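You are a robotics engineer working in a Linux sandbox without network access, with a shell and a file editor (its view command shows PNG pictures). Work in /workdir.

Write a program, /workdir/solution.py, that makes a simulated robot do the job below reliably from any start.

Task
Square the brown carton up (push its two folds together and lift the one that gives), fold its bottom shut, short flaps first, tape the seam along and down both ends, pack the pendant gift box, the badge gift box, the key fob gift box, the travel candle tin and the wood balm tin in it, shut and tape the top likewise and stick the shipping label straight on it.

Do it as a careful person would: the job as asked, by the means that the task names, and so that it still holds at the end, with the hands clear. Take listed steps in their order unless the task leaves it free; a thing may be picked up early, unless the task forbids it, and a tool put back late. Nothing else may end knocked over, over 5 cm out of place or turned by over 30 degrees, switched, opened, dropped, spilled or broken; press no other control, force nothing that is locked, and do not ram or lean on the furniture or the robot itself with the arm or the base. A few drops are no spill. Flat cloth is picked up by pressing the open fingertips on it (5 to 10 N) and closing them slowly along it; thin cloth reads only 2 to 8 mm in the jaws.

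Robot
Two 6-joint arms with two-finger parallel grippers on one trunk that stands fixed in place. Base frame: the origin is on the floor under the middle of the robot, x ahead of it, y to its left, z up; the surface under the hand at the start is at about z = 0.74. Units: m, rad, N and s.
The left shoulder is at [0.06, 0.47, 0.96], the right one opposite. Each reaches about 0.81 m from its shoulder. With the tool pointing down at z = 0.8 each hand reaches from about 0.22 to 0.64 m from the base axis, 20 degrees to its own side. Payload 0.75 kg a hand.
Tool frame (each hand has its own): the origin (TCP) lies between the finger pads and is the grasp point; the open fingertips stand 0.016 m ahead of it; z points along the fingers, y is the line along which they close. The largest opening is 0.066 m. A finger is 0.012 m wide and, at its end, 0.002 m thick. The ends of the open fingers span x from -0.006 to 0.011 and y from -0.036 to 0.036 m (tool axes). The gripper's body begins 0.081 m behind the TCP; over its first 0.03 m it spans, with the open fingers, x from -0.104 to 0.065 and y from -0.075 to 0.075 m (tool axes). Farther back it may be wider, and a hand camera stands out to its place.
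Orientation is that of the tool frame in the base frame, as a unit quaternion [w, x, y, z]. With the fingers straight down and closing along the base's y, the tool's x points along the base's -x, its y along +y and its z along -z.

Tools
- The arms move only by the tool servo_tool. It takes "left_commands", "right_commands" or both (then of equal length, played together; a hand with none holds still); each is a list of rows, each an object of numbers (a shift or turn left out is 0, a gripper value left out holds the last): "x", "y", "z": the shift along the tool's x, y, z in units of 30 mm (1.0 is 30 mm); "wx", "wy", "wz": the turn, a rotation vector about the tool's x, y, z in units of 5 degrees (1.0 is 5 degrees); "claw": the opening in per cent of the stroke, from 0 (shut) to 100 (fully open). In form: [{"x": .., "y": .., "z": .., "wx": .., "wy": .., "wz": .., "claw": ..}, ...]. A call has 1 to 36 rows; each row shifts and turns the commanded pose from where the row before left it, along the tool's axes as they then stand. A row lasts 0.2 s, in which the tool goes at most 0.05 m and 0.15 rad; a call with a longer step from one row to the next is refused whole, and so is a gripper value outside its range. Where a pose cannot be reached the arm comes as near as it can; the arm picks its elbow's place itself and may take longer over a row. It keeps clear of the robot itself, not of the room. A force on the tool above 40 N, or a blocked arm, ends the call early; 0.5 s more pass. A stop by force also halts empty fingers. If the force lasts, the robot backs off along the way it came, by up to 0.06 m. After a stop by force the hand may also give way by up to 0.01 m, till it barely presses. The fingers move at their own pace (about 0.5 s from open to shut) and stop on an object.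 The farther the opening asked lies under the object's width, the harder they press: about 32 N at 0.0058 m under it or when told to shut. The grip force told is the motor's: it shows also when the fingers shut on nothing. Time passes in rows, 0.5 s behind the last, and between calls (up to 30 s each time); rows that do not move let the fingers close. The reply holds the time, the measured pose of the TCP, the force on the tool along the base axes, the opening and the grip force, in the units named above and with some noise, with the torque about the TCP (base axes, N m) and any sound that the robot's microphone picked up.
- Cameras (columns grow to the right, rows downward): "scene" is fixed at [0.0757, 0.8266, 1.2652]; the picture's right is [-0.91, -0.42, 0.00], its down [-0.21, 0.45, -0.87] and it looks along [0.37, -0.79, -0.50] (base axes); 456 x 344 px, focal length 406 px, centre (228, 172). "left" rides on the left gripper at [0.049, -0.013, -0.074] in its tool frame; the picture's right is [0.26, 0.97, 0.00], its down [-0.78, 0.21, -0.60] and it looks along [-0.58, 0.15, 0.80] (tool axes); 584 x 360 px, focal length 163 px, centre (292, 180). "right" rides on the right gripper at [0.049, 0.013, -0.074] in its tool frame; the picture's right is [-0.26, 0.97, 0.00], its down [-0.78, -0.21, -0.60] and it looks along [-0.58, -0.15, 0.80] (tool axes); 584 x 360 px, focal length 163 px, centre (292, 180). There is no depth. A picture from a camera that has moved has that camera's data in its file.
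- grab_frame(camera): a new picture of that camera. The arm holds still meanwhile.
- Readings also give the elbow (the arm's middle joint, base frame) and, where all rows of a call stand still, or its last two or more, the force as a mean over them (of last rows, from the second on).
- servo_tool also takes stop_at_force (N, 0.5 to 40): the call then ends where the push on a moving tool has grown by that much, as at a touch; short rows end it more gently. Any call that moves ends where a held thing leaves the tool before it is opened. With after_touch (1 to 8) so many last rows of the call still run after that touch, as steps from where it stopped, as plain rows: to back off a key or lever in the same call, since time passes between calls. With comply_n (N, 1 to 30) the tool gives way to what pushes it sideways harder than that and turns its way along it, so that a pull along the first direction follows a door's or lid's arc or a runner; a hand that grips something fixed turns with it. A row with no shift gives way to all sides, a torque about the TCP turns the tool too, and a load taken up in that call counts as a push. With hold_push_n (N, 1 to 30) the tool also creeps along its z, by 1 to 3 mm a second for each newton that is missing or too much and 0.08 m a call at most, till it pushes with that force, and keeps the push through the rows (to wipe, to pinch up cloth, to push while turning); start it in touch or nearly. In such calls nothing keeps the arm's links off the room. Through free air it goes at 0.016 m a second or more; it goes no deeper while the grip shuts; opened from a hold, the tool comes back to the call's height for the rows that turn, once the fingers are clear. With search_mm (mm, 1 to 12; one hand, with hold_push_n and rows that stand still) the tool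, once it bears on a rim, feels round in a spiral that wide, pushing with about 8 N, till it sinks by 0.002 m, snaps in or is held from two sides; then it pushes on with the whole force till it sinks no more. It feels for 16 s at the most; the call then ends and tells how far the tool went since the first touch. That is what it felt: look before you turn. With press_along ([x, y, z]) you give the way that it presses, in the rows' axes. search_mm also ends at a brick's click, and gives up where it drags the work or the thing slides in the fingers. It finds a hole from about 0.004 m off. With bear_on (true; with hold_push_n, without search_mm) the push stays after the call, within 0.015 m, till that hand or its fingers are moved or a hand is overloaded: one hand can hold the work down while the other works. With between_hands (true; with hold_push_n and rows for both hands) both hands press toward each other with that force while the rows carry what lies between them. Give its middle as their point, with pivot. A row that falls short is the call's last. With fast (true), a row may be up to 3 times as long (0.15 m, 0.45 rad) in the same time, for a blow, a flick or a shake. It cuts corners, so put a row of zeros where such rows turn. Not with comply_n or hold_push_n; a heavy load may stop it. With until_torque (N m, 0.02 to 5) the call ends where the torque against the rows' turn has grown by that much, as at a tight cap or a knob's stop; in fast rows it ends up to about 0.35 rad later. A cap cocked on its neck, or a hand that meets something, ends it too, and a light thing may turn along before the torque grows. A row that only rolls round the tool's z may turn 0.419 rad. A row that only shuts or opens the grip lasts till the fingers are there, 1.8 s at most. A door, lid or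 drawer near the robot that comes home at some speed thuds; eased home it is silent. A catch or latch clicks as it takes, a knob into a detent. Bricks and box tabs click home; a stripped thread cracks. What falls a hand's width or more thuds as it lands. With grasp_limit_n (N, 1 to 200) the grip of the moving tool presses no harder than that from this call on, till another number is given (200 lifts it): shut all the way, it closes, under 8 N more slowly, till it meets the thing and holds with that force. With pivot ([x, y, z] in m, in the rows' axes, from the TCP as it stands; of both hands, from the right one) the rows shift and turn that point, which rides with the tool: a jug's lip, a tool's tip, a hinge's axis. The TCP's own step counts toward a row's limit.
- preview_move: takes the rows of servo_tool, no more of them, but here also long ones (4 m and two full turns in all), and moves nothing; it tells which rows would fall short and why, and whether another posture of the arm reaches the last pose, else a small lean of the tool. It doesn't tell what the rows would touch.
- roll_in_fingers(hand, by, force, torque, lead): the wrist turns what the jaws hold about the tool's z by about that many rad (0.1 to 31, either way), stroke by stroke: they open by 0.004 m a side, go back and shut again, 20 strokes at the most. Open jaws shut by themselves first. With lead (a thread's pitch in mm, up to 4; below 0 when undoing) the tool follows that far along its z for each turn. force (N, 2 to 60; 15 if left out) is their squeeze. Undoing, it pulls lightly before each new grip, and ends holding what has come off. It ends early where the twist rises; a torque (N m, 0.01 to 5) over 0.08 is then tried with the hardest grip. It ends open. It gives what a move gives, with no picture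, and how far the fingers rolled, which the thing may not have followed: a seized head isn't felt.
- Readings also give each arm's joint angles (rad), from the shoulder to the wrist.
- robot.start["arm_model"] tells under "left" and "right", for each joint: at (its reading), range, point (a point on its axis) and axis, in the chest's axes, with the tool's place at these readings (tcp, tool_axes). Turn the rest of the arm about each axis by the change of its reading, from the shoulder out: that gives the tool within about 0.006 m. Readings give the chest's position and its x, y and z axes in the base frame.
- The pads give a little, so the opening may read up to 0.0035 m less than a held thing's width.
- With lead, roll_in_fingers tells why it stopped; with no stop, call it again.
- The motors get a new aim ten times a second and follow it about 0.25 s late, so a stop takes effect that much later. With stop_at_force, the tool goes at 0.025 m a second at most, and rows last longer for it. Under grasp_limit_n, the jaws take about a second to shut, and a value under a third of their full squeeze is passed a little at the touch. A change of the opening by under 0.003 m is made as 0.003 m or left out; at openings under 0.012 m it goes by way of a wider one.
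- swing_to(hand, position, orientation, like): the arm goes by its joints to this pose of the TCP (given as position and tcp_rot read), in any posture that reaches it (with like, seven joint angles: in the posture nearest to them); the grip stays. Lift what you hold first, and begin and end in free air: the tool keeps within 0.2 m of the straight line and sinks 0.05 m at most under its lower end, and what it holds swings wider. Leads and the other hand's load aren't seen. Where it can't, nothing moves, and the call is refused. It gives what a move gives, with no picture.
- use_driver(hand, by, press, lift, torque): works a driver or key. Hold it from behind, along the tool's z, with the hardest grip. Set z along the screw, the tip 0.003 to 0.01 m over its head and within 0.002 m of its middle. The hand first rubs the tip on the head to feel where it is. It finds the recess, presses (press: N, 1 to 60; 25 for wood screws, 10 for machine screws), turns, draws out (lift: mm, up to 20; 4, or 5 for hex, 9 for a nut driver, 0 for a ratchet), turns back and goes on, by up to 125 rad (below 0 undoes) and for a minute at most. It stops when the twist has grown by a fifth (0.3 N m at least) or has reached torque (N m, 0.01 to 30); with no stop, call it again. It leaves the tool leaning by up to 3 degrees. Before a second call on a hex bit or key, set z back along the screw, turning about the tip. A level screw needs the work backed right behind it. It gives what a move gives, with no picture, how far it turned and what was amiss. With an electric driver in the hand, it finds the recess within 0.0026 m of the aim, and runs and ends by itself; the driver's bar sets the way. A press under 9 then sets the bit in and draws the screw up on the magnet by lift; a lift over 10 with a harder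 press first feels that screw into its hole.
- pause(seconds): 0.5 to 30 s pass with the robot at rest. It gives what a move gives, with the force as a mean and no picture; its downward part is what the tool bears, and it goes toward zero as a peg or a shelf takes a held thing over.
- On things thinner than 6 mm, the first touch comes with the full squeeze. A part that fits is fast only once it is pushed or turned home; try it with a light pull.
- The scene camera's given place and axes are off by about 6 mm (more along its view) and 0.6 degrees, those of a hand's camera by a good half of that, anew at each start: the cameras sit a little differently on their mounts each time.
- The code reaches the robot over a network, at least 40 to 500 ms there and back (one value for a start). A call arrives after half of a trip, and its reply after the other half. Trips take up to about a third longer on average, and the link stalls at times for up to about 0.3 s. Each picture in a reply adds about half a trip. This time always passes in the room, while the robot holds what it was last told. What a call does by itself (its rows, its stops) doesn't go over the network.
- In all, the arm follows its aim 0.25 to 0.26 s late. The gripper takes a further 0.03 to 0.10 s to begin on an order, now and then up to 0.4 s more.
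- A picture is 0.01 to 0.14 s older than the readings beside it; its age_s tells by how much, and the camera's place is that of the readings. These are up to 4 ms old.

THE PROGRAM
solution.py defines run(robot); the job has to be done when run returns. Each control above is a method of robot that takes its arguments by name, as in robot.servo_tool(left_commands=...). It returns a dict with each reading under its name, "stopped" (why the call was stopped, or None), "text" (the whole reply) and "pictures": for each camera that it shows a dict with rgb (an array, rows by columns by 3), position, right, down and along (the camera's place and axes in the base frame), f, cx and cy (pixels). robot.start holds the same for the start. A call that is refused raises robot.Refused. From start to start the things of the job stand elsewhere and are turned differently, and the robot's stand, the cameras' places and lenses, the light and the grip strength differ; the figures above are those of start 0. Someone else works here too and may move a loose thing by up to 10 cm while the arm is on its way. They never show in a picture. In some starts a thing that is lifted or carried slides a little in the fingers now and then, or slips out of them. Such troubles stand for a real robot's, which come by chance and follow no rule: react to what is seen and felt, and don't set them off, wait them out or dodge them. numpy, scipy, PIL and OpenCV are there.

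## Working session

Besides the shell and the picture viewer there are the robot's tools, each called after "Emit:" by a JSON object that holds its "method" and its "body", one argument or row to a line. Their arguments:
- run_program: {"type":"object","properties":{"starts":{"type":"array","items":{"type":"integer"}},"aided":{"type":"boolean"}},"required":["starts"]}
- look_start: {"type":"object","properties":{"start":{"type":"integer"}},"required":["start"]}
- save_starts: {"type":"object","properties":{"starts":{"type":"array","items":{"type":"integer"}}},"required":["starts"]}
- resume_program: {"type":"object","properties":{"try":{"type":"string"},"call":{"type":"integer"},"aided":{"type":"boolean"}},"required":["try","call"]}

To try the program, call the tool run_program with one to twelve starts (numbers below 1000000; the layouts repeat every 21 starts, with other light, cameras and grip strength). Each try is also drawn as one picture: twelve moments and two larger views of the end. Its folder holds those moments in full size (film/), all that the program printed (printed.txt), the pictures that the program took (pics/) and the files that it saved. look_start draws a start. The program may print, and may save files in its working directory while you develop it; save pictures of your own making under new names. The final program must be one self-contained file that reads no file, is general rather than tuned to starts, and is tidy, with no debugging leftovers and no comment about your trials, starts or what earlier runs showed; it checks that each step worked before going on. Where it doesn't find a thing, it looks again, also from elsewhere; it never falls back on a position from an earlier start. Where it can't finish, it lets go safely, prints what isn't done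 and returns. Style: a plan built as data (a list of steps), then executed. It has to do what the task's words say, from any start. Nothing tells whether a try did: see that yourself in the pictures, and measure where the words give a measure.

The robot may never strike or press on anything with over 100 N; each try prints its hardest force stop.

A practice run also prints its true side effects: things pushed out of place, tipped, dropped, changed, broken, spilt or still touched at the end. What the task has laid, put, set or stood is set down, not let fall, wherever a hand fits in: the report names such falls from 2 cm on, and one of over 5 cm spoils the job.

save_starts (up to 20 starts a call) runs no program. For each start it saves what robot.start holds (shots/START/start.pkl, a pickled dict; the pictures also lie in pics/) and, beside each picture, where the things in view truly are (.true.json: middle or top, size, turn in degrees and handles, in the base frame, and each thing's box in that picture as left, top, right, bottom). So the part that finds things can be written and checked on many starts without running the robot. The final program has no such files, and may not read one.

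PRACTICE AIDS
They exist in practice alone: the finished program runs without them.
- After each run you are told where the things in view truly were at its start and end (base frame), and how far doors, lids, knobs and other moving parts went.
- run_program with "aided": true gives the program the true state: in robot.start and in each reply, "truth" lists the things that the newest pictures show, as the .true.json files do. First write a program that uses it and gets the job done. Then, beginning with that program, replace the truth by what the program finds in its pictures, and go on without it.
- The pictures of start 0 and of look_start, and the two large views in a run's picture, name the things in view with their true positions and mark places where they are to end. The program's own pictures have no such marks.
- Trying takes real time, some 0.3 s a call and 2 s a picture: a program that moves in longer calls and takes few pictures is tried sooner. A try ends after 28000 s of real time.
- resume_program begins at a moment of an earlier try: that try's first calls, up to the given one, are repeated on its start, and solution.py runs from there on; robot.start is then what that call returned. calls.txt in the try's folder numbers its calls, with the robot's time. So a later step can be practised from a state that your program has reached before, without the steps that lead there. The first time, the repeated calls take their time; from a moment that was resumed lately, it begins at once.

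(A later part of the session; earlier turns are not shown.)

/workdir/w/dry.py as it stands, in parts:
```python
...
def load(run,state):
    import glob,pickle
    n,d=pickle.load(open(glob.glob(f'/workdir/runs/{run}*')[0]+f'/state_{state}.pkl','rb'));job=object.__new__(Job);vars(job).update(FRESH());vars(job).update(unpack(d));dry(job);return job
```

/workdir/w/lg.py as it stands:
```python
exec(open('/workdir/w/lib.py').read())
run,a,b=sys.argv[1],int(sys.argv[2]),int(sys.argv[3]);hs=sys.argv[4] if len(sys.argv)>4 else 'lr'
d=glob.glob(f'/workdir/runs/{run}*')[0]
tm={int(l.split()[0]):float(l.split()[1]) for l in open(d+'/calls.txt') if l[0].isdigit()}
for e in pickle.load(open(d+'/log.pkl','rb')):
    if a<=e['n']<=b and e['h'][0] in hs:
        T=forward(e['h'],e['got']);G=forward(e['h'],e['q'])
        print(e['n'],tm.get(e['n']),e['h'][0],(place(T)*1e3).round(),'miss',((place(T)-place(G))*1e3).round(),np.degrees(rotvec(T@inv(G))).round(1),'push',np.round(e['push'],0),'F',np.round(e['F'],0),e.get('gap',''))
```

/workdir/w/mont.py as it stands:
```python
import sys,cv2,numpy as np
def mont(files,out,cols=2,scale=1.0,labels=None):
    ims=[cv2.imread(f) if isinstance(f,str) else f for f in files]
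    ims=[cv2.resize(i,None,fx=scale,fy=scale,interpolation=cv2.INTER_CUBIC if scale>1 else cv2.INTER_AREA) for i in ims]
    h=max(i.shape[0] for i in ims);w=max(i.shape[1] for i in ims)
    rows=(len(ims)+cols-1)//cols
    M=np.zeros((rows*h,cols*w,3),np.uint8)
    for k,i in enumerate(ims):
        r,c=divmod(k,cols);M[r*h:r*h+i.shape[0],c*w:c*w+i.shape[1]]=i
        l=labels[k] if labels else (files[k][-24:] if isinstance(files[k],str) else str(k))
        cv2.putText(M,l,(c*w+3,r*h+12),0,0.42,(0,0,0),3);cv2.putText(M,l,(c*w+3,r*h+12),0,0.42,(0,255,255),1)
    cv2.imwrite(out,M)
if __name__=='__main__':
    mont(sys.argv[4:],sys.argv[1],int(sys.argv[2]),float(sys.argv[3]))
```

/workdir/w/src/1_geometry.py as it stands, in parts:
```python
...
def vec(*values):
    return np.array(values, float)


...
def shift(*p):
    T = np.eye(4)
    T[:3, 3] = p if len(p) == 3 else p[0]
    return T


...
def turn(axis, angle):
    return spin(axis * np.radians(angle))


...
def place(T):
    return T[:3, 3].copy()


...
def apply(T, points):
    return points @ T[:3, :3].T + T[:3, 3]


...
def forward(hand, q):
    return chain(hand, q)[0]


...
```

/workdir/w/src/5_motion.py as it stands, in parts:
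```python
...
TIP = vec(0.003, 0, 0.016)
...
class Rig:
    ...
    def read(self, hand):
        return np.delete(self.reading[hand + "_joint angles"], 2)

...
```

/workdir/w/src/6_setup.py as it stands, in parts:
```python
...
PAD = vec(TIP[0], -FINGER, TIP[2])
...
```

Emit:
{"method": "run_program", "body": {
  "starts": [1,2,3,6,8,9,10,11],
  "aided": true
}}

```text
start 1: the program ran to its end; ended at 1183 s after 702 calls; force stops 1, the hardest at 40 N; side effects: none; picture: runs/090_start1/film.png
truly, at the start (base frame, m): brown carton middle [0.396, 0.104, 0.742], turned -77.0 degrees; pendant gift box middle [0.313, 0.293, 0.753], turned -87.0 degrees; brown carton inside top [0.353, 0.094, 0.818], turned -77.0 degrees; badge gift box middle [0.294, 0.399, 0.756], turned -114.0 degrees; key fob gift box middle [0.428, 0.289, 0.751], turned -84.0 degrees; travel candle tin middle [0.387, 0.386, 0.759], turned -90.0 degrees; wood balm tin middle [0.414, -0.441, 0.752], turned -93.0 degrees; shipping label middle [0.516, 0.389, 0.815], turned -98.0 degrees; label feeder middle [0.542, 0.386, 0.777], turned -98.0 degrees; brown carton back bottom flap middle [0.345, -0.062, 0.751], turned to 0.0 degrees (shut 90.0, open 0.0); brown carton front bottom flap middle [0.31, 0.084, 0.742], turned to 0.0 degrees (shut 90.0, open 0.0); brown carton left bottom flap middle [0.306, 0.119, 0.748], turned to 0.0 degrees (shut 90.0, open 0.0); brown carton back wall middle [0.431, -0.041, 0.751], turned to 178.0 degrees (shut 90.0, open 0.0); brown carton left wall middle [0.388, 0.139, 0.748], turned to 2.0 degrees (shut 90.0, open 0.0); brown carton left top flap middle [0.471, 0.158, 0.748], turned to 0.0 degrees (shut 90.0, open 0.0); brown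 carton back top flap middle [0.518, -0.021, 0.751], turned to 0.0 degrees (shut 90.0, open 0.0)
truly, at the end (base frame, m): brown carton middle [0.467, -0.016, 0.792], turned -43.0 degrees; shipping label middle [0.436, -0.053, 0.845], turned -132.0 degrees; red tape gun middle [0.452, -0.282, 0.769], turned 5.0 degrees; label feeder middle [0.542, 0.386, 0.777], turned -98.0 degrees; brown carton back wall middle [0.366, -0.133, 0.792], turned to 92.4 degrees (shut 90.0, open 0.0); brown carton back top flap middle [0.392, -0.105, 0.843], turned to 90.3 degrees (shut 90.0, open 0.0); brown carton right wall middle [0.498, -0.151, 0.792], turned to 87.6 degrees (shut 90.0, open 0.0); brown carton front top flap middle [0.44, -0.044, 0.843], turned to 90.4 degrees (shut 90.0, open 0.0); brown carton left top flap middle [0.363, -0.023, 0.835], turned to 95.7 degrees (shut 90.0, open 0.0)
truly, parts that move: brown carton back bottom flap turns from 90 (shut) to 0 (open) degrees: 0 at the start, -0.9 to 90.6 on the way, 90 at the end; brown carton front bottom flap turns from 90 (shut) to 0 (open) degrees: 0 at the start, 0 to 90.5 on the way, 90.3 at the end; brown carton left bottom flap turns from 90 (shut) to 0 (open) degrees: 0 at the start, -0.2 to 172 on the way, 94.4 at the end; brown carton back wall turns from 90 (shut) to 0 (open) degrees: 178 at the start, 45 to 178 on the way, 92.4 at the end; brown carton left wall turns from 90 (shut) to 0 (open) degrees: 2 at the start, 2 to 135 on the way, 87.6 at the end; brown carton left top flap turns from 90 (shut) to 0 (open) degrees: 0 at the start, -0.2 to 172 on the way, 95.7 at the end; brown carton back top flap turns from 90 (shut) to 0 (open) degrees: 0 at the start, -80.3 to 90.5 on the way, 90.3 at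 the end; brown carton front top flap turns from 90 (shut) to 0 (open) degrees: 0 at the start, -78.3 to 90.5 on the way, 90.4 at the end
 [0]    # 63 STOP row 20 (right hand): the arm was blocked; the commanded pose is now the me
    # 66 STOP row 5 (left hand): the arm was blocked; the commanded pose is now the meas
    # 69 STOP row 5 (left hand): the arm was blocked; the commanded pose is now the meas
    # 72 STOP row 5 (right hand): the arm was blocked; the commanded pose is now the mea
    # 75 STOP row 5 (right hand): the arm was blocked; the commanded pose is now the mea
Could not square the carton up: stopped in row 5 (right hand): the arm was blocked; the commanded pose is now the measured one.
   FAILED at call 77 ['square_up:1012', 'move:757', 'play:1739', 'play:745']
 >> 78   w 10.400000000000006
 m0.96 [1] >> 123  front [0.414, -0.02, 0.742] yaw 2.0 tilt 0 est [417.  -20.1 742. ] 1.4 78 w 77.9
 m0.95 [2] m0.94 [3] >> 155  c 417,-77,866 y45 e 3,-2,-0 0.1 w 88.9
 m0.96 [4]44/f4 26/f4 -2/f3 5/f5 25/f4 42/f5  m0.95 [5] m0.95 [6] m0.90 [7] m0.88 [8] >> 340  c 357,45,792 y-1 e 3,0,1 -1.1 w 87.5 lb 95
 m0.86 [9]   low 0.94 0 m0.77   shows 0.79 I penda t 0 35,-2,-35 [10]   low 0.84 0 m0.79   shows 0.80 I badge t 0 -38,2,-32 [11]   low 0.72 3 m0.75   shows 0.76 I key f t 0 -25,-1,-5 [12]   low 1.00 1 m0.76   shows 0.96 I trave t 0 40,-1,-3 [13]   low 0.80 0 m0.76   shows 0.73 I wood  t 0 -23,5,18 [14] >> 488  c 356,45,792 y-1 e 4,2,1 -1.5 w 87.5 lb 94 ft -39 bt -40
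 m0.92 [15] >> 505  c 424,-71,792 y46 e 2,-2,0 -0.8 w 87.5 lt 96 lb 94 ft -39 bt -40 rb 95 rt 96
 m0.87 [16]44/f3 30/f1 6/f4     # 567 STOP row 6 (right hand): the force on the tool passed its limit at 40 N (the re
6/f5 26/f4 45/f3  m0.89 [17]   feeder 0.94 m0.94   hanging [-1.1  3.9 -0.9 -1.6] 1.00
   hanging [-2.6 -1.  -0.3 -3.6] 1.00
 [18]   lying [-1.5 -1.4  0.4] 1.00
 m0.88   lying [-1.7 -2.9  1.1] 1.00
   L 701  436,-53,845 yaw -132.0 tilt 0 size 76,114,0 z 844,845 feeder 542,386,777 -98.0 tip 350,164,1029 miss -0,-1,-1 F -4,2,-1 g66.0
 [19] >> 702  c 417,-75,792 y48 e 3,-2,1 -0.9 w 87.6 lt 96 rt 96

start 2: the program ran to its end; ended at 1025 s after 649 calls; force stops 1, the hardest at 40 N; side effects: none; picture: runs/090_start2/film.png
truly, at the start (base frame, m): brown carton middle [0.48, 0.103, 0.742], turned -115.0 degrees; pendant gift box middle [0.355, 0.309, 0.753], turned -100.0 degrees; brown carton inside top [0.44, 0.122, 0.818], turned -115.0 degrees; badge gift box middle [0.441, 0.414, 0.756], turned -115.0 degrees; key fob gift box middle [0.484, 0.3, 0.751], turned -106.0 degrees; travel candle tin middle [0.577, 0.385, 0.759], turned -77.0 degrees; wood balm tin middle [0.595, -0.412, 0.752], turned -123.0 degrees; shipping label middle [0.675, 0.254, 0.815], turned -87.0 degrees; brown carton back bottom flap middle [0.336, 0.005, 0.751], turned to 0.0 degrees (shut 90.0, open 0.0); brown carton back wall middle [0.416, -0.033, 0.751], turned to 178.0 degrees (shut 90.0, open 0.0); brown carton back top flap middle [0.496, -0.071, 0.751], turned to 0.0 degrees (shut 90.0, open 0.0); brown carton front bottom flap middle [0.4, 0.141, 0.742], turned to 0.0 degrees (shut 90.0, open 0.0); brown carton left bottom flap middle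 [0.419, 0.171, 0.748], turned to 0.0 degrees (shut 90.0, open 0.0); brown carton left wall middle [0.496, 0.135, 0.748], turned to 2.0 degrees (shut 90.0, open 0.0); brown carton front top flap middle [0.561, 0.065, 0.742], turned to 0.0 degrees (shut 90.0, open 0.0); brown carton left top flap middle [0.572, 0.098, 0.748], turned to 0.0 degrees (shut 90.0, open 0.0)
truly, at the end (base frame, m): brown carton middle [0.467, -0.021, 0.792], turned -43.0 degrees; shipping label middle [0.436, -0.058, 0.845], turned -134.0 degrees; red tape gun middle [0.499, -0.28, 0.769], turned 5.0 degrees; brown carton back wall middle [0.366, -0.137, 0.792], turned to 92.4 degrees (shut 90.0, open 0.0); brown carton back top flap middle [0.392, -0.109, 0.843], turned to 90.3 degrees (shut 90.0, open 0.0); brown carton right wall middle [0.498, -0.156, 0.792], turned to 87.6 degrees (shut 90.0, open 0.0); brown carton front top flap middle [0.441, -0.049, 0.843], turned to 90.5 degrees (shut 90.0, open 0.0); brown carton left top flap middle [0.364, -0.027, 0.835], turned to 95.8 degrees (shut 90.0, open 0.0)
truly, parts that move: brown carton back bottom flap turns from 90 (shut) to 0 (open) degrees: 0 at the start, 0 to 90.5 on the way, 90.3 at the end; brown carton back wall turns from 90 (shut) to 0 (open) degrees: 178 at the start, 45 to 178 on the way, 92.4 at the end; brown carton back top flap turns from 90 (shut) to 0 (open) degrees: 0 at the start, -79.8 to 90.5 on the way, 90.3 at the end; brown carton front bottom flap turns from 90 (shut) to 0 (open) degrees: 0 at the start, 0 to 90.5 on the way, 90.3 at the end; brown carton left bottom flap turns from 90 (shut) to 0 (open) degrees: 0 at the start, 0 to 172 on the way, 94.6 at the end; brown carton left wall turns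 from 90 (shut) to 0 (open) degrees: 2 at the start, 2 to 135 on the way, 87.6 at the end; brown carton front top flap turns from 90 (shut) to 0 (open) degrees: 0 at the start, -76.1 to 90.5 on the way, 90.5 at the end; brown carton left top flap turns from 90 (shut) to 0 (open) degrees: 0 at the start, 0 to 172 on the way, 95.8 at the end
 [0] m0.82 [1] >> 71  front [0.414, -0.015, 0.742] yaw -1.0 tilt 0 est [415.3 -10.8 742. ] -0.9 77 w 77.9
 m0.95 [2]    # 93 STOP row 1 (left hand): the held thing left the tool; the commanded pose is now
 m0.92 [3] >> 106  c 420,-83,866 y45 e 3,3,-0 1.1 w 88.5
 m0.90 [4]43/f4 33/f1 2/f3 7/f4 24/f4 44/f5  m0.86 [5] m0.87 [6] m0.88 [7] m0.87 [8] >> 285  c 362,42,792 y-0 e -0,3,1 -0.9 w 87.6 lb 95
 m0.81 [9]   low 0.87 0 m0.73   shows 0.74 I penda t 0 38,-6,-35 [10]   low 0.72 0 m0.78   shows 0.89 I badge t 0 -37,-1,-32 [11]   low 0.78 1 m0.75   shows 0.76 I key f t 0 -26,-3,-5 [12]   low 1.00 1 m0.73   shows 0.94 I trave t 0 41,-4,-3 [13]   low 0.87 0 m0.75   shows 0.76 I wood  t 0 -19,3,18 [14] >> 435  c 361,40,792 y-1 e 1,4,1 -0.6 w 87.6 lb 95 ft -37 bt -39
    # 442 STOP row 1 (left hand): the held thing left the tool; the commanded pose is now
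 m0.89 [15] >> 455  c 423,-78,792 y45 e 3,2,0 -0.4 w 87.6 lb 95 lt 96 ft -37 bt -39 rb 94
 m0.84 [16]45/f2 29/f2 15/f1     # 513 STOP row 5 (right hand): the force on the tool passed its limit at 40 N (the re
7/f4 25/f5 42/f4  m0.86 [17]   feeder 0.92 m0.89   hanging [-1.4 -0.7 -0.9 -4.5] 0.96
 [18]   lying [-1.8 -1.6 -0.6] 1.00
 m0.85   lying [-1.9 -3.4 -0.4] 1.00
   L 648  436,-58,845 yaw -134.0 tilt 0 size 76,114,0 z 844,845 feeder 701,255,777 -87.0 tip 351,163,1029 miss 1,-2,-1 F -3,3,-0 g65.9
 [19] >> 649  c 417,-79,792 y47 e 3,2,1 -0.5 w 87.6 lt 96

start 3: the program ran to its end; ended at 1158 s after 636 calls; force stops 0; side effects: none; picture: runs/090_start3/film.png
truly, at the start (base frame, m): brown carton middle [0.391, 0.121, 0.742], turned -74.0 degrees; pendant gift box middle [0.346, 0.309, 0.753], turned -72.0 degrees; brown carton inside top [0.349, 0.109, 0.818], turned -74.0 degrees; badge gift box middle [0.292, 0.403, 0.756], turned -103.0 degrees; key fob gift box middle [0.441, 0.336, 0.751], turned -98.0 degrees; travel candle tin middle [0.418, 0.423, 0.759], turned -100.0 degrees; wood balm tin middle [0.551, -0.4, 0.752], turned -93.0 degrees; shipping label middle [0.555, 0.34, 0.815], turned -60.0 degrees; brown carton back bottom flap middle [0.348, -0.047, 0.751], turned to 0.0 degrees (shut 90.0, open 0.0); brown carton front bottom flap middle [0.306, 0.097, 0.742], turned to 0.0 degrees (shut 90.0, open 0.0); brown carton left bottom flap middle [0.3, 0.131, 0.748], turned to 0.0 degrees (shut 90.0, open 0.0); brown carton back wall middle [0.433, -0.023, 0.751], turned to 178.0 degrees (shut 90.0, open 0.0); label feeder middle [0.577, 0.353, 0.777], turned -60.0 degrees; brown carton left wall middle [0.382, 0.155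, 0.748], turned to 2.0 degrees (shut 90.0, open 0.0); brown carton left top flap middle [0.463, 0.179, 0.748], turned to 0.0 degrees (shut 90.0, open 0.0); brown carton front top flap middle [0.477, 0.146, 0.742], turned to 0.0 degrees (shut 90.0, open 0.0)
truly, at the end (base frame, m): brown carton middle [0.47, -0.013, 0.792], turned -43.0 degrees; shipping label middle [0.444, -0.05, 0.845], turned -131.0 degrees; red tape gun middle [0.45, -0.282, 0.769], turned 5.0 degrees; label feeder middle [0.577, 0.353, 0.777], turned -60.0 degrees; brown carton back wall middle [0.371, -0.131, 0.792], turned to 92.6 degrees (shut 90.0, open 0.0); brown carton back top flap middle [0.397, -0.103, 0.843], turned to 90.3 degrees (shut 90.0, open 0.0); brown carton front top flap middle [0.444, -0.042, 0.843], turned to 90.5 degrees (shut 90.0, open 0.0); brown carton left top flap middle [0.367, -0.021, 0.834], turned to 97.4 degrees (shut 90.0, open 0.0)
truly, parts that move: brown carton back bottom flap turns from 90 (shut) to 0 (open) degrees: 0 at the start, 0 to 90.5 on the way, 90 at the end; brown carton front bottom flap turns from 90 (shut) to 0 (open) degrees: 0 at the start, 0 to 90.6 on the way, 90.3 at the end; brown carton left bottom flap turns from 90 (shut) to 0 (open) degrees: 0 at the start, 0 to 172 on the way, 93 at the end; brown carton back wall turns from 90 (shut) to 0 (open) degrees: 178 at the start, 45 to 178 on the way, 92.6 at the end; brown carton left wall turns from 90 (shut) to 0 (open) degrees: 2 at the start, 2 to 135 on the way, 87.4 at the end; brown carton left top flap turns from 90 (shut) to 0 (open) degrees: 0 at the start, 0 to 172 on the way, 97.4 at the end; brown carton front top flap turns from 90 (shut) to 0 (open) degrees: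 0 at the start, -76.2 to 90.5 on the way, 90.5 at the end; brown carton back top flap turns from 90 (shut) to 0 (open) degrees: 0 at the start, -82.4 to 90.5 on the way, 90.3 at the end
 [0] m0.98 [1] >> 71  front [0.418, -0.014, 0.742] yaw 1.0 tilt 0 est [419.  -13.4 742. ] -0.3 78 w 78.5
 m0.94 [2] m0.92 [3] >> 103  c 418,-78,866 y45 e -0,-0,-0 0.2 w 89.1 rb 96
 m0.86 [4]44/f3 24/f4 -1/f3 14/f1 24/f5 43/f3  m0.83 [5] m0.92 [6] m0.99 [7] m0.93 [8] >> 284  c 361,48,792 y1 e 1,-1,1 -1.4 w 87.5 lb 94
 m0.92 [9]   low 0.48 1 m0.73   shows 0.76 I penda t 0 36,-2,-35 [10]   low 0.49 0 m0.69   shows 0.87 I badge t 0 -38,3,-32 [11]   low 0.60 0 m0.63   shows 0.78 I key f t 0 -28,0,-5 [12]   low 1.00 1 m0.76   shows 0.89 I trave t 0 39,1,-3 [13]   low 0.90 0 m0.85   shows 0.76 I wood  t 0 -22,7,18 [14] >> 438  c 359,49,792 y1 e -1,2,1 -1.5 w 87.5 lb 93 ft -37 bt -41
 m0.94 [15] >> 455  c 427,-72,792 y45 e 0,-0,0 -1.1 w 87.5 lb 93 ft -37 bt -41 rb 93 rt 96
 m0.87 [16]45/f3 29/f3 10/f3 6/f4 26/f4 48/f1  m0.82 [17]   feeder 0.76 m0.89   hanging [-1.3 -0.2  0.3 -5.7] 1.00
 [18]   lying [1.9 0.2 0.7] 1.00
 m0.83   lying [ 1.2 -1.4  1.4] 1.00
   L 635  444,-50,845 yaw -131.0 tilt 0 size 76,114,0 z 844,845 feeder 577,353,777 -60.0 tip 350,164,1031 miss -0,-2,1 F -4,3,-2 g66.1
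 [19] >> 636  c 420,-72,792 y48 e 0,-0,1 -1.3 w 87.4 rt 96

start 6: the program ran to its end; ended at 1071 s after 645 calls; force stops 3, the hardest at 40 N; side effects: none; picture: runs/090_start6/film.png
truly, at the start (base frame, m): brown carton middle [0.425, 0.105, 0.742], turned -90.0 degrees; pendant gift box middle [0.31, 0.295, 0.753], turned -86.0 degrees; brown carton inside top [0.38, 0.105, 0.818], turned -90.0 degrees; badge gift box middle [0.315, 0.39, 0.756], turned -96.0 degrees; key fob gift box middle [0.395, 0.3, 0.751], turned -93.0 degrees; travel candle tin middle [0.405, 0.4, 0.759], turned -90.0 degrees; wood balm tin middle [0.435, -0.39, 0.752], turned -90.0 degrees; shipping label middle [0.54, 0.34, 0.815], turned -90.0 degrees; brown carton back bottom flap middle [0.336, -0.045, 0.751], turned to 0.0 degrees (shut 90.0, open 0.0); label feeder middle [0.566, 0.34, 0.777], turned -90.0 degrees; brown carton back wall middle [0.425, -0.045, 0.751], turned to 178.0 degrees (shut 90.0, open 0.0); brown carton left bottom flap middle [0.34, 0.14, 0.748], turned to 0.0 degrees (shut 90.0, open 0.0); brown carton front bottom flap middle [0.336, 0.105, 0.742], turned to 0.0 degrees (shut 90.0, open 0.0); brown carton left wall middle [0.425, 0.14, 0.748], turned to 2.0 degrees (shut 90.0, open 0.0); brown carton back top flap middle [0.514, -0.045, 0.751], turned to 0.0 degrees (shut 90.0, open 0.0); brown carton left top flap middle [0.51, 0.14, 0.748], turned to 0.0 degrees (shut 90.0, open 0.0)
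truly, at the end (base frame, m): brown carton middle [0.471, -0.014, 0.792], turned -43.0 degrees; shipping label middle [0.444, -0.052, 0.845], turned -132.0 degrees; red tape gun middle [0.442, -0.287, 0.769], turned 5.0 degrees; label feeder middle [0.566, 0.34, 0.777], turned -90.0 degrees; brown carton back wall middle [0.372, -0.131, 0.792], turned to 92.4 degrees (shut 90.0, open 0.0); brown carton back top flap middle [0.398, -0.103, 0.843], turned to 90.3 degrees (shut 90.0, open 0.0); brown carton right wall middle [0.504, -0.148, 0.792], turned to 87.6 degrees (shut 90.0, open 0.0); brown carton front top flap middle [0.446, -0.042, 0.843], turned to 90.4 degrees (shut 90.0, open 0.0); brown carton left top flap middle [0.368, -0.021, 0.836], turned to 95.4 degrees (shut 90.0, open 0.0)
truly, parts that move: brown carton back bottom flap turns from 90 (shut) to 0 (open) degrees: 0 at the start, 0 to 90.5 on the way, 90 at the end; brown carton back wall turns from 90 (shut) to 0 (open) degrees: 178 at the start, 45 to 178 on the way, 92.4 at the end; brown carton left bottom flap turns from 90 (shut) to 0 (open) degrees: 0 at the start, 0 to 172 on the way, 92 at the end; brown carton front bottom flap turns from 90 (shut) to 0 (open) degrees: 0 at the start, 0 to 90.5 on the way, 90.2 at the end; brown carton left wall turns from 90 (shut) to 0 (open) degrees: 2 at the start, 2 to 135 on the way, 87.6 at the end; brown carton back top flap turns from 90 (shut) to 0 (open) degrees: 0 at the start, -80.1 to 90.5 on the way, 90.3 at the end; brown carton left top flap turns from 90 (shut) to 0 (open) degrees: 0 at the start, 0 to 172 on the way, 95.4 at the end; brown carton front top flap turns from 90 (shut) to 0 (open) degrees: 0 at the start, -78.1 to 90.5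 on the way, 90.4 at the end
 [0] m0.97 [1] >> 63  front [0.416, -0.012, 0.742] yaw 0.0 tilt 0 est [415.2 -12.4 742. ] -0.2 77 w 77.9
 m0.93 [2] m0.95 [3] >> 95  c 420,-76,866 y45 e -1,-0,-0 0.6 w 88.7 lb 96
 m0.92 [4]42/f3 34/f1 -0/f3 8/f5 27/f4 44/f4  m0.90 [5] m0.95 [6] m0.88 [7] m0.85 [8] >> 266  c 362,47,792 y-1 e -1,-1,1 -0.9 w 87.6 lb 92
 m0.84 [9]   low 0.80 0 m0.75   shows 0.76 I penda t 0 36,-5,-35 [10]   low 0.57 0 m0.77   shows 0.90 I badge t 0 -36,1,-32 [11]   low 0.71 0 m0.75   shows 0.80 I key f t 0 -25,1,-5 [12]   low 1.00 0 m0.75   shows 0.96 I trave t 0 39,-2,-3 [13]   low 0.87 1 m0.85   shows 0.82 I wood  t 0 -21,5,18 [14] >> 431  c 361,46,792 y-1 e -1,0,1 -1.0 w 87.6 lb 92 ft -38 bt -39
    # 438 STOP row 1 (right hand): the held thing left the tool; the commanded pose is no
 m0.91 [15] >> 451  c 428,-72,792 y46 e -1,0,0 -1.0 w 87.6 lb 92 lt 95 ft -38 bt -39 rb 94 rt 95
 m0.88 [16]45/f1 35/f1 15/f1     # 507 STOP row 4 (right hand): the force on the tool passed its limit at 40 N (the re
    # 510 STOP row 5 (right hand): the force on the tool passed its limit at 40 N (the re
    # 513 STOP row 5 (right hand): the force on the tool passed its limit at 40 N (the re
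6/f5 24/f5 45/f3  m0.89 [17]   feeder 0.88 m0.96   hanging [ 0.4  3.   0.4 -4.6] 0.98
   hanging [ 1.   0.2 -0.5 -3.3] 1.00
 [18]   lying [ 2.1 -1.2 -0.1] 0.97
 m0.88   lying [ 2.3 -4.3  0.4] 0.99
   L 644  444,-52,845 yaw -132.0 tilt 0 size 76,114,0 z 844,845 feeder 566,340,777 -90.0 tip 350,165,1031 miss 0,-1,1 F -3,4,-2 g65.7
 [19] >> 645  c 422,-73,792 y48 e 0,0,1 -0.7 w 87.6 lt 95 rt 95

start 8: the program ran to its end; ended at 1073 s after 703 calls; force stops 0; side effects: none; picture: runs/090_start8/film.png
truly, at the start (base frame, m): brown carton middle [0.425, 0.105, 0.742], turned -90.0 degrees; pendant gift box middle [0.31, 0.295, 0.753], turned -86.0 degrees; brown carton inside top [0.38, 0.105, 0.818], turned -90.0 degrees; badge gift box middle [0.315, 0.39, 0.756], turned -96.0 degrees; key fob gift box middle [0.395, 0.3, 0.751], turned -93.0 degrees; travel candle tin middle [0.405, 0.4, 0.759], turned -90.0 degrees; wood balm tin middle [0.435, -0.39, 0.752], turned -90.0 degrees; shipping label middle [0.54, 0.34, 0.815], turned -90.0 degrees; brown carton back bottom flap middle [0.336, -0.045, 0.751], turned to 0.0 degrees (shut 90.0, open 0.0); brown carton front bottom flap middle [0.336, 0.105, 0.742], turned to 0.0 degrees (shut 90.0, open 0.0); brown carton back wall middle [0.425, -0.045, 0.751], turned to 178.0 degrees (shut 90.0, open 0.0); brown carton left bottom flap middle [0.34, 0.14, 0.748], turned to 0.0 degrees (shut 90.0, open 0.0); label feeder middle [0.566, 0.34, 0.777], turned -90.0 degrees; brown carton left wall middle [0.425, 0.14, 0.748], turned to 2.0 degrees (shut 90.0, open 0.0); brown carton back top flap middle [0.514, -0.045, 0.751], turned to 0.0 degrees (shut 90.0, open 0.0); brown carton front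 top flap middle [0.514, 0.105, 0.742], turned to 0.0 degrees (shut 90.0, open 0.0)
truly, at the end (base frame, m): brown carton middle [0.472, -0.016, 0.792], turned -44.0 degrees; shipping label middle [0.442, -0.052, 0.845], turned -133.0 degrees; red tape gun middle [0.451, -0.282, 0.769], turned 5.0 degrees; label feeder middle [0.566, 0.34, 0.777], turned -90.0 degrees; brown carton back wall middle [0.371, -0.132, 0.792], turned to 92.6 degrees (shut 90.0, open 0.0); brown carton back top flap middle [0.397, -0.105, 0.843], turned to 90.3 degrees (shut 90.0, open 0.0); brown carton right wall middle [0.502, -0.152, 0.792], turned to 87.4 degrees (shut 90.0, open 0.0); brown carton back bottom flap middle [0.397, -0.105, 0.742], turned to 90.0 degrees (shut 90.0, open 0.0); brown carton front top flap middle [0.446, -0.044, 0.843], turned to 90.5 degrees (shut 90.0, open 0.0); brown carton left top flap middle [0.369, -0.022, 0.835], turned to 96.5 degrees (shut 90.0, open 0.0)
truly, parts that move: brown carton back bottom flap turns from 90 (shut) to 0 (open) degrees: 0 at the start, 0 to 90.5 on the way, 90 at the end; brown carton front bottom flap turns from 90 (shut) to 0 (open) degrees: 0 at the start, 0 to 90.5 on the way, 90.3 at the end; brown carton back wall turns from 90 (shut) to 0 (open) degrees: 178 at the start, 45 to 178 on the way, 92.6 at the end; brown carton left bottom flap turns from 90 (shut) to 0 (open) degrees: 0 at the start, 0 to 172 on the way, 93.8 at the end; brown carton left wall turns from 90 (shut) to 0 (open) degrees: 2 at the start, 2 to 135 on the way, 87.4 at the end; brown carton back top flap turns from 90 (shut) to 0 (open) degrees: 0 at the start, -78.1 to 90.5 on the way, 90.3 at the end; brown carton front top flap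 turns from 90 (shut) to 0 (open) degrees: 0 at the start, -77.9 to 90.5 on the way, 90.5 at the end; brown carton left top flap turns from 90 (shut) to 0 (open) degrees: 0 at the start, 0 to 172 on the way, 96.5 at the end
 [0] m0.91 [1] >> 63  front [0.412, -0.014, 0.742] yaw -1.0 tilt 0 est [412.5 -12.  742. ] -0.0 77 w 77.6
 m0.91 [2]    # 85 STOP row 1 (right hand): the held thing left the tool; the commanded pose is no
 m0.85 [3] >> 98  c 423,-77,866 y46 e 1,-1,-0 1.0 w 87.5 rb 95
 m0.84 [4]43/f4 29/f1 -1/f3 7/f3 26/f4 47/f1  m0.87 [5] m0.88 [6] m0.87 [7] m0.87 [8] >> 271  c 364,47,792 y-1 e 1,-2,1 -0.2 w 87.5 lb 94
 m0.86 [9]   low 0.91 1 m0.72   shows 0.77 I penda t 0 35,-2,-35 [10]   low 0.62 0 m0.79   shows 0.88 I badge t 0 -38,-2,-32 [11]   low 0.65 1 m0.77   shows 0.78 I key f t 0 -27,-1,-5 [12]    # MOVED travel ca 370 405,400,759 -90.0 -> 371 456,424,759 -87.0
   low 0.00 5Could not pack the travel candle tin: the travel candle tin has been moved.
   FAILED at call 373 ['pack:1493', 'pick:1476']
 >> 374  c 364,46,792 y-1 e -0,-3,1 0.3 w 87.5 lb 94 ft -38 bt -38
 m0.86   low 1.00 1 m0.73   shows 0.91 I trave t 0 40,-0,-3 [13]   low 0.87 2    # 436 STOP row 2 (right hand): the held thing left the tool; the commanded pose is no
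Could not pack the wood balm tin: the wood balm tin has slipped from the hand.
   FAILED at call 440 ['pack:1502']
 >> 441  c 364,46,792 y-1 e 0,-3,0 -0.3 w 87.5 lb 94 ft -38 bt -38 rb 92
 m0.87   low 0.87 1 m0.82   shows 0.77 I wood  t 0 -20,5,18 [14] >> 486  c 364,46,792 y-1 e -0,-0,1 -0.6 w 87.5 lb 94 ft -38 bt -38
    # 493 STOP row 1 (right hand): the held thing left the tool; the commanded pose is no
 m0.81 [15] >> 506  c 428,-73,792 y45 e -0,-0,0 -0.5 w 87.5 lb 94 ft -38 bt -38 rb 91 rt 96
 m0.79 [16]48/f2 30/f2 16/f1 9/f4 25/f5 44/f4  m0.91 [17]   feeder 0.96 m0.94   hanging [ 3.7 -0.   0.3 -3.4] 1.00
   hanging [-1.1 -0.5 -0.3 -3.1] 1.00
 [18]   lying [-0.6 -0.3  0.3] 1.00
 m0.88   lying [ 1.4  0.1 -0. ] 1.00
   L 702  442,-52,845 yaw -133.0 tilt 0 size 76,114,0 z 844,845 feeder 566,340,777 -90.0 tip 349,165,1029 miss -1,-0,-1 F -4,3,-2 g66.0
 [19] >> 703  c 421,-74,792 y47 e -1,-2,1 0.1 w 87.4 lt 96 rt 96

start 9: the program ran to its end; ended at 855 s after 547 calls; force stops 0; side effects: none; picture: runs/090_start9/film.png
truly, at the start (base frame, m): brown carton middle [0.425, 0.105, 0.742], turned -90.0 degrees; pendant gift box middle [0.31, 0.295, 0.753], turned -86.0 degrees; brown carton inside top [0.38, 0.105, 0.818], turned -90.0 degrees; badge gift box middle [0.315, 0.39, 0.756], turned -96.0 degrees; key fob gift box middle [0.395, 0.3, 0.751], turned -93.0 degrees; travel candle tin middle [0.405, 0.4, 0.759], turned -90.0 degrees; wood balm tin middle [0.435, -0.39, 0.752], turned -90.0 degrees; shipping label middle [0.54, 0.34, 0.815], turned -90.0 degrees; brown carton back bottom flap middle [0.336, -0.045, 0.751], turned to 0.0 degrees (shut 90.0, open 0.0); brown carton front bottom flap middle [0.336, 0.105, 0.742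], turned to 0.0 degrees (shut 90.0, open 0.0); brown carton back wall middle [0.425, -0.045, 0.751], turned to 178.0 degrees (shut 90.0, open 0.0); brown carton left bottom flap middle [0.34, 0.14, 0.748], turned to 0.0 degrees (shut 90.0, open 0.0); brown carton left wall middle [0.425, 0.14, 0.748], turned to 2.0 degrees (shut 90.0, open 0.0); brown carton back top flap middle [0.514, -0.045, 0.751], turned to 0.0 degrees (shut 90.0, open 0.0); label feeder middle [0.566, 0.34, 0.777], turned -90.0 degrees; brown carton front top flap middle [0.514, 0.105, 0.742], turned to 0.0 degrees (shut 90.0, open 0.0)
truly, at the end (base frame, m): brown carton middle [0.365, -0.137, 0.866], turned -44.0 degrees; pendant gift box middle [0.31, 0.295, 0.753], turned -86.0 degrees; brown carton inside top [0.419, -0.082, 0.911], turned -44.0 degrees; badge gift box middle [0.315, 0.39, 0.756], turned -96.0 degrees; key fob gift box middle [0.395, 0.3, 0.751], turned -93.0 degrees; travel candle tin middle [0.405, 0.4, 0.759], turned -90.0 degrees; wood balm tin middle [0.435, -0.39, 0.752], turned -90.0 degrees; shipping label middle [0.54, 0.34, 0.815], turned -90.0 degrees; red tape gun middle [0.445, -0.281, 0.769], turned 5.0 degrees; brown carton front bottom flap middle [0.392, -0.11, 0.917], turned to 90.3 degrees (shut 90.0, open 0.0); label feeder middle [0.566, 0.34, 0.777], turned -90.0 degrees; brown carton front top flap middle [0.366, -0.136, 0.778], turned to 1.6 degrees (shut 90.0, open 0.0); brown carton right top flap middle [0.501, -0.162, 0.782], turned to -0.0 degrees (shut 90.0, open 0.0); brown carton back bottom flap middle [0.45, -0.059, 0.917], turned to 90.4 degrees (shut 90.0, open 0.0); brown carton left bottom flap middle [0.367, -0.034, 0.909], turned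 to 95.6 degrees (shut 90.0, open 0.0); brown carton left wall middle [0.34, -0.007, 0.866], turned to 87.4 degrees (shut 90.0, open 0.0)
truly, parts that move: brown carton back bottom flap turns from 90 (shut) to 0 (open) degrees: 0 at the start, 0 to 90.5 on the way, 90.4 at the end; brown carton front bottom flap turns from 90 (shut) to 0 (open) degrees: 0 at the start, 0 to 90.5 on the way, 90.3 at the end; brown carton back wall turns from 90 (shut) to 0 (open) degrees: 178 at the start, 45 to 178 on the way, 92.6 at the end; brown carton left bottom flap turns from 90 (shut) to 0 (open) degrees: 0 at the start, 0 to 172 on the way, 95.6 at the end; brown carton left wall turns from 90 (shut) to 0 (open) degrees: 2 at the start, 2 to 135 on the way, 87.4 at the end; brown carton back top flap turns from 90 (shut) to 0 (open) degrees: 0 at the start, -2.4 to 0.7 on the way, 0.1 at the end; brown carton front top flap turns from 90 (shut) to 0 (open) degrees: 0 at the start, 0 to 3.2 on the way, 1.6 at the end; brown carton left top flap turns from 90 (shut) to 0 (open) degrees: 0 at the start, 0 to 0 on the way, 0 at the end
 [0] m0.94 [1] >> 65  front [0.411, -0.017, 0.742] yaw 0.0 tilt 0 est [416.  -18.2 742. ] -0.6 79 w 78.5
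 m0.94 [2]    # 87 STOP row 1 (left hand): the held thing left the tool; the commanded pose is now
 m0.94 [3] >> 100  c 418,-77,866 y45 e 2,-5,-0 0.2 w 88.5 lb 96 rb 96
 m0.90 [4]49/f1 24/f4 8/f3 COCK8/f4 COCK26/f4 COCK44/f4  m0.91Could not tape the bottom: the tape does not stick all the way.
   FAILED at call 242 ['tape:1417']
 >> 243  c 418,-77,866 y46 e 1,-5,-0 0.6 w 87.4 lb 96 rb 96
 m0.9242/f4 29/f2 8/f3 COCK6/f5 COCK25/f5 COCK43/f5  m0.92Could not tape the bottom: the tape does not stick all the way.
   FAILED at call 393 ['tape:1417']
 >> 394  c 419,-81,866 y45 e 2,-4,-0 0.7 w 87.4 lb 96 ft 2 rb 96
 m0.9543/f4 25/f3 12/f2 COCK6/f5 COCK25/f5 COCK43/f5  m0.91Could not tape the bottom: the tape does not stick all the way.
   FAILED at call 538 ['tape:1417']
 >> 539  c 420,-84,866 y45 e 2,-5,-0 0.6 w 87.4 lb 96 ft 2 rb 96
GAVE UP

start 10: the program ran to its end; ended at 200 s after 114 calls; force stops 0; side effects: none; picture: runs/090_start10/film.png
truly, at the start (base frame, m): brown carton middle [0.425, 0.105, 0.742], turned -90.0 degrees; pendant gift box middle [0.31, 0.295, 0.753], turned -86.0 degrees; brown carton inside top [0.38, 0.105, 0.818], turned -90.0 degrees; badge gift box middle [0.315, 0.39, 0.756], turned -96.0 degrees; key fob gift box middle [0.395, 0.3, 0.751], turned -93.0 degrees; travel candle tin middle [0.405, 0.4, 0.759], turned -90.0 degrees; wood balm tin middle [0.435, -0.39, 0.752], turned -90.0 degrees; shipping label middle [0.54, 0.34, 0.815], turned -90.0 degrees; brown carton back bottom flap middle [0.336, -0.045, 0.751], turned to 0.0 degrees (shut 90.0, open 0.0); brown carton back wall middle [0.425, -0.045, 0.751], turned to 178.0 degrees (shut 90.0, open 0.0); brown carton front bottom flap middle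 [0.336, 0.105, 0.742], turned to 0.0 degrees (shut 90.0, open 0.0); brown carton left bottom flap middle [0.34, 0.14, 0.748], turned to 0.0 degrees (shut 90.0, open 0.0); brown carton left wall middle [0.425, 0.14, 0.748], turned to 2.0 degrees (shut 90.0, open 0.0); brown carton back top flap middle [0.514, -0.045, 0.751], turned to 0.0 degrees (shut 90.0, open 0.0); brown carton front top flap middle [0.514, 0.105, 0.742], turned to 0.0 degrees (shut 90.0, open 0.0); brown carton left top flap middle [0.51, 0.14, 0.748], turned to 0.0 degrees (shut 90.0, open 0.0)
truly, at the end (base frame, m): brown carton middle [0.378, -0.015, 0.755], turned -108.0 degrees; pendant gift box middle [0.31, 0.295, 0.753], turned -86.0 degrees; brown carton inside top [0.334, 0.006, 0.83], turned -108.0 degrees; badge gift box middle [0.315, 0.39, 0.756], turned -96.0 degrees; key fob gift box middle [0.393, 0.303, 0.751], turned -92.0 degrees; travel candle tin middle [0.405, 0.4, 0.759], turned -90.0 degrees; wood balm tin middle [0.435, -0.39, 0.752], turned -90.0 degrees; shipping label middle [0.54, 0.34, 0.815], turned -90.0 degrees; red tape gun middle [0.449, -0.283, 0.769], turned 5.0 degrees; brown carton right top flap middle [0.401, -0.216, 0.778], turned to 0.4 degrees (shut 90.0, open 0.0); brown carton right wall middle [0.321, -0.19, 0.774], turned to 2.0 degrees (shut 90.0, open 0.0); brown carton back top flap middle [0.416, -0.183, 0.781], turned to -0.0 degrees (shut 90.0, open 0.0); label feeder middle [0.566, 0.34, 0.777], turned -90.0 degrees; brown carton back wall middle [0.331, -0.156, 0.777], turned to 178.0 degrees (shut 90.0, open 0.0); brown carton back bottom flap middle [0.247, -0.129, 0.773], turned to 0.2 degrees (shut 90.0, open 0.0); brown carton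 left bottom flap middle [0.308, 0.045, 0.755], turned to -0.4 degrees (shut 90.0, open 0.0)
truly, parts that move: brown carton back bottom flap turns from 90 (shut) to 0 (open) degrees: 0 at the start, 0 to 0.2 on the way, 0.2 at the end; brown carton back wall turns from 90 (shut) to 0 (open) degrees: 178 at the start, 177.7 to 178 on the way, 178 at the end; brown carton front bottom flap turns from 90 (shut) to 0 (open) degrees: 0 at the start, 0 to 0.8 on the way, 0.8 at the end; brown carton left bottom flap turns from 90 (shut) to 0 (open) degrees: 0 at the start, -0.4 to 0 on the way, -0.4 at the end; brown carton left wall turns from 90 (shut) to 0 (open) degrees: 2 at the start, 2 to 2.3 on the way, 2 at the end; brown carton back top flap turns from 90 (shut) to 0 (open) degrees: 0 at the start, 0 to 0.4 on the way, -0 at the end; brown carton front top flap turns from 90 (shut) to 0 (open) degrees: 0 at the start, -0.1 to 0 on the way, -0.1 at the end; brown carton left top flap turns from 90 (shut) to 0 (open) degrees: 0 at the start, 0 to 0.1 on the way, 0.1 at the end
 [0]    # 59 STOP row 10 (right hand): the arm was blocked; the commanded pose is now the me
 m0.53Could not square the carton up: the carton does not look as it should.
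   FAILED at call 71 ['square_up:1018', 'track:905']
 >> 72  front [0.378, -0.015, 0.755] yaw -18.0 tilt 5 est [411.9  98.3 742. ] 0.1 2 w 2.0
Could not square the carton up: the flat carton is lost from sight.
   FAILED at call 84 ['square_up:995', 'straighten:970', 'refind_flat:948']
 >> 85  front [0.378, -0.015, 0.755] yaw -18.0 tilt 5 est [411.9  98.3 742. ] 0.1 2 w 2.0
Could not square the carton up: the flat carton is lost from sight.
   FAILED at call 101 ['square_up:995', 'straighten:970', 'refind_flat:948']
 >> 102  front [0.378, -0.015, 0.755] yaw -18.0 tilt 5 est [411.9  98.3 742. ] 0.1 2 w 2.0
GAVE UP

start 11: the program ran to its end; ended at 272 s after 176 calls; force stops 1, the hardest at 49 N; side effects: none; picture: runs/090_start11/film.png
truly, at the start (base frame, m): brown carton middle [0.425, 0.105, 0.742], turned -90.0 degrees; pendant gift box middle [0.31, 0.295, 0.753], turned -86.0 degrees; brown carton inside top [0.38, 0.105, 0.818], turned -90.0 degrees; badge gift box middle [0.315, 0.39, 0.756], turned -96.0 degrees; key fob gift box middle [0.395, 0.3, 0.751], turned -93.0 degrees; travel candle tin middle [0.405, 0.4, 0.759], turned -90.0 degrees; wood balm tin middle [0.435, -0.39, 0.752], turned -90.0 degrees; shipping label middle [0.54, 0.34, 0.815], turned -90.0 degrees; brown carton back bottom flap middle [0.336, -0.045, 0.751], turned to 0.0 degrees (shut 90.0, open 0.0); brown carton back wall middle [0.425, -0.045, 0.751], turned to 178.0 degrees (shut 90.0, open 0.0); brown carton front bottom flap middle [0.336, 0.105, 0.742], turned to 0.0 degrees (shut 90.0, open 0.0); brown carton back top flap middle [0.514, -0.045, 0.751], turned to 0.0 degrees (shut 90.0, open 0.0); brown carton left bottom flap middle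 [0.34, 0.14, 0.748], turned to 0.0 degrees (shut 90.0, open 0.0); label feeder middle [0.566, 0.34, 0.777], turned -90.0 degrees; brown carton left wall middle [0.425, 0.14, 0.748], turned to 2.0 degrees (shut 90.0, open 0.0); brown carton front top flap middle [0.514, 0.105, 0.742], turned to 0.0 degrees (shut 90.0, open 0.0)
truly, at the end (base frame, m): brown carton middle [0.362, -0.057, 0.866], turned -21.0 degrees; pendant gift box middle [0.31, 0.295, 0.753], turned -86.0 degrees; badge gift box middle [0.315, 0.39, 0.756], turned -96.0 degrees; key fob gift box middle [0.392, 0.301, 0.751], turned -97.0 degrees; travel candle tin middle [0.405, 0.4, 0.759], turned -90.0 degrees; wood balm tin middle [0.435, -0.39, 0.752], turned -90.0 degrees; shipping label middle [0.54, 0.34, 0.815], turned -90.0 degrees; red tape gun middle [0.449, -0.286, 0.769], turned 4.0 degrees; label feeder middle [0.566, 0.34, 0.777], turned -90.0 degrees; brown carton front bottom flap middle [0.363, -0.057, 0.955], turned to 1.4 degrees (shut 90.0, open 0.0); brown carton left bottom flap middle [0.319, 0.031, 0.951], turned to -1.4 degrees (shut 90.0, open 0.0); brown carton back bottom flap middle [0.487, 0.045, 0.954], turned to -15.6 degrees (shut 90.0, open 0.0); brown carton left wall middle [0.319, 0.031, 0.866], turned to 57.9 degrees (shut 90.0, open 0.0); brown carton right bottom flap middle [0.526, -0.052, 0.951], turned to 1.3 degrees (shut 90.0, open 0.0); brown carton front top flap middle [0.363, -0.057, 0.778], turned to 1.4 degrees (shut 90.0, open 0.0); brown carton back wall middle [0.484, 0.036, 0.866], turned to 122.1 degrees (shut 90.0, open 0.0)
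truly, parts that move: brown carton back bottom flap turns from 90 (shut) to 0 (open) degrees: 0 at the start, -22.1 to 0 on the way, -15.6 at the end; brown carton back wall turns from 90 (shut) to 0 (open) degrees: 178 at the start, 45 to 178 on the way, 122.1 at the end; brown carton front bottom flap turns from 90 (shut) to 0 (open) degrees: 0 at the start, -2.6 to 6.9 on the way, 1.4 at the end; brown carton back top flap turns from 90 (shut) to 0 (open) degrees: 0 at the start, -0.6 to 0.5 on the way, -0.5 at the end; brown carton left bottom flap turns from 90 (shut) to 0 (open) degrees: 0 at the start, -4 to 3.3 on the way, -1.4 at the end; brown carton left wall turns from 90 (shut) to 0 (open) degrees: 2 at the start, 2 to 135 on the way, 57.9 at the end; brown carton front top flap turns from 90 (shut) to 0 (open) degrees: 0 at the start, -2.4 to 4.2 on the way, 1.4 at the end; brown carton left top flap turns from 90 (shut) to 0 (open) degrees: 0 at the start, 0 to 0.2 on the way, 0.2 at the end
 [0]    # 59 STOP row 11 (right hand): the arm was blocked; the commanded pose is now the me
 m0.57Could not square the carton up: the carton does not look as it should.
   FAILED at call 71 ['square_up:1018', 'track:905']
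 >> 72  front [0.438, 0.046, 0.742] yaw 1.0 tilt 0 est [408.3  98.5 742. ] 0.2 2 w 2.0
 m0.95 [1] >> 110  front [0.417, -0.019, 0.742] yaw 1.0 tilt 0 est [414.1 -14.1 742. ] 1.5 77 w 76.4
    # 115 STOP row 1 (right hand): the force on the tool passed its limit at 49 N (the re
 m0.93 [2]Could not fold the bottom's short flaps: a short flap is not in the jaws.
   FAILED at call 136 ['fold_short_flaps:1116']
 >> 137  front [0.339, -0.032, 0.866] yaw 69.0 tilt 90 est [301.1  10.9 866. ] -2.8 86 w 31.9 lb -4 fb 7 ft 4 bb -22
 m0.29Could not fold the bottom's short flaps: the carton does not look as it should.
   FAILED at call 154 ['track:905']
 >> 155  front [0.362, -0.057, 0.866] yaw 69.0 tilt 90 est [301.1  10.9 866. ] -2.8 86 w 57.9 bb -16
 m0.28Could not fold the bottom's short flaps: the carton does not look as it should.
   FAILED at call 167 ['track:905']
 >> 168  front [0.362, -0.057, 0.866] yaw 69.0 tilt 90 est [301.1  10.9 866. ] -2.8 86 w 57.9 bb -16
GAVE UP
```

```bash
cd /workdir; cat > w/sq.py <<'E'
exec(open('/workdir/w/lib.py').read())
for run in sys.argv[1:]:
    d=glob.glob(f'/workdir/runs/{run}*')[0];L=pickle.load(open(d+'/log.pkl','rb'))
    ks=[i for i,e in enumerate(L) if e['h']=='left' and abs(e['push'][2]+4)<.01 and norm(e['push'][:2])<.01 and e['n']<130 and e['gap']<3]
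    for k in ks:
        l,r=L[k],L[k+1];T=l.get('truth',{}).get('brown carton')
        if not T: print(run,'no truth');continue
        F=shift(vec(*T['centre']))@turn(Z,T['yaw']+90)
        tl=apply(inv(F)@forward('left',l['got']),TIP);tr=apply(inv(F)@forward('right',r['got']),PAD)
        print(run,l['n'],'L',(tl*1e3).round(1),'R',(tr*1e3).round(1),'missL',((place(forward('left',l['got']))-place(forward('left',l['q'])))*1e3).round(1),'missR',((place(forward('right',r['got']))-place(forward('right',r['q'])))*1e3).round(1),'next',L[k+2]['n'])
E
python3 w/sq.py 090_start1/ 090_start2 090_start3 090_start6 090_start8 090_start9 090_start10 090_start11 2>&1 | sed 's/090_//'; python3 w/lg.py 090_start10 54 68; ls runs/090_start10/film
```

```text
Traceback (most recent call last):
  File "/workdir/w/sq.py", line 3, in <module>
    d=glob.glob(f'/workdir/runs/{run}*')[0];L=pickle.load(open(d+'/log.pkl','rb'))
                                                          ~~~~^^^^^^^^^^^^^^^^^^^
NotADirectoryError: [Errno 20] Not a directory: '/workdir/runs/start1/state_8.pkl/log.pkl'
54 104.3 l [413. 230. 853.] miss [-1.  0. -0.] [-0.2  0.3 -0. ] push [0. 0. 0.] F [ 1. -0.  3.] 0.0
54 104.3 r [ 414. -149.  870.] miss [-1. -1. -0.] [ 0.1 -0.   0.3] push [0. 0. 0.] F [1. 1. 2.] 65.7
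55 106.5 l [416. 230. 765.] miss [ 1.  0. -0.] [0.1 0.1 0.1] push [0. 0. 0.] F [-4.  0.  3.] 0.0
55 106.5 r [ 415. -148.  782.] miss [ 0. -0. -0.] [-0.  -0.1  0.1] push [0. 0. 0.] F [2. 1. 3.] 65.7
56 108.5 l [414. 221. 752.] miss [-1.  4. -1.] [0.1 0.6 0.3] push [ 0.  0. -4.] F [-9.  7. 11.] 0.0
56 108.5 r [ 416. -138.  770.] miss [ 1. -2. -1.] [-0.1  0.  -0.2] push [0. 0. 0.] F [-6. -4.  2.] 65.7
58 118.8 l [438. 145. 752.] miss [23. 36. -8.] [ 1.5 -0.   3.5] push [ 0. -3.  1.] F [-5. 20. -1.] 0.0
58 118.8 r [ 433. -187.  907.] miss [ 18. -26.   2.] [-1.3 -1.2 -2. ] push [-0.  3. -1.] F [  6. -12.   4.] 66.1
62 127.6 l [407.  86. 842.] miss [-8. -8.  3.] [-0.5  0.1 -1.2] push [ 0. -4.  1.] F [-2. -0.  2.] 0.0
62 127.6 r [408. -55. 914.] miss [-7.  6. -0.] [0.1 0.4 1. ] push [-0.  4. -1.] F [-5. -4.  2.] 65.7
63 130.2 l [413. 101. 805.] miss [-2. -5.  3.] [-0.5  0.1 -0.6] push [ 0. -2.  1.] F [-5.  2.  3.] 0.0
63 130.2 r [ 411. -105.  924.] miss [-4.  4.  0.] [0.2 0.  0.5] push [-0.  2. -1.] F [ 1.  1. -3.] 65.7
64 132.7 l [414. 110. 755.] miss [-1. -0.  0.] [-0.3  0.2 -0.2] push [0. 0. 0.] F [-4.  2.  2.] 0.0
64 132.7 r [ 416. -115.  921.] miss [ 0. -1. -1.] [ 0.   0.2 -0.1] push [0. 0. 0.] F [ 1.  1. -4.] 65.7
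65 134.7 r [ 414. -119.  936.] miss [-1.  0. -1.] [-0.1  0.1  0.1] push [0. 0. 0.] F [ 0.  1. -4.] 65.7
66 136.3 l [414. 125. 753.] miss [-1. -0. -2.] [-0.2  0.6 -0. ] push [0. 0. 0.] F [ 5. -3. -5.] 0.0
66 136.3 r [ 415. -139.  957.] miss [ 0. -0.  0.] [-0.1 -0.   0.1] push [0. 0. 0.] F [ 6.  4. -1.] 65.7
67 138.5 l [415. 155. 885.] miss [-0. -0. -0.] [0.1 0.2 0.1] push [0. 0. 0.] F [ 1. -1. -3.] 0.0
67 138.5 r [ 415. -159. 1006.] miss [-0.  0. -1.] [-0.1  0.  -0.1] push [0. 0. 0.] F [-0.  1. -4.] 65.7
68 140.6 l [ 352.  208. 1046.] miss [-1. -0.  1.] [-0.2 -0.2 -0.1] push [0. 0. 0.] F [ 1. -1. -4.] 65.7
68 140.6 r [ 353. -222. 1047.] miss [-0.  0.  2.] [ 0.4 -0.5 -0.1] push [0. 0. 0.] F [6. 4. 0.] 65.7
00_0s.png
01_21s.png
02_40s.png
03_58s.png
04_78s.png
05_90s.png
06_109s.png
07_130s.png
08_149s.png
09_163s.png
10_183s.png
11_200s.png
```

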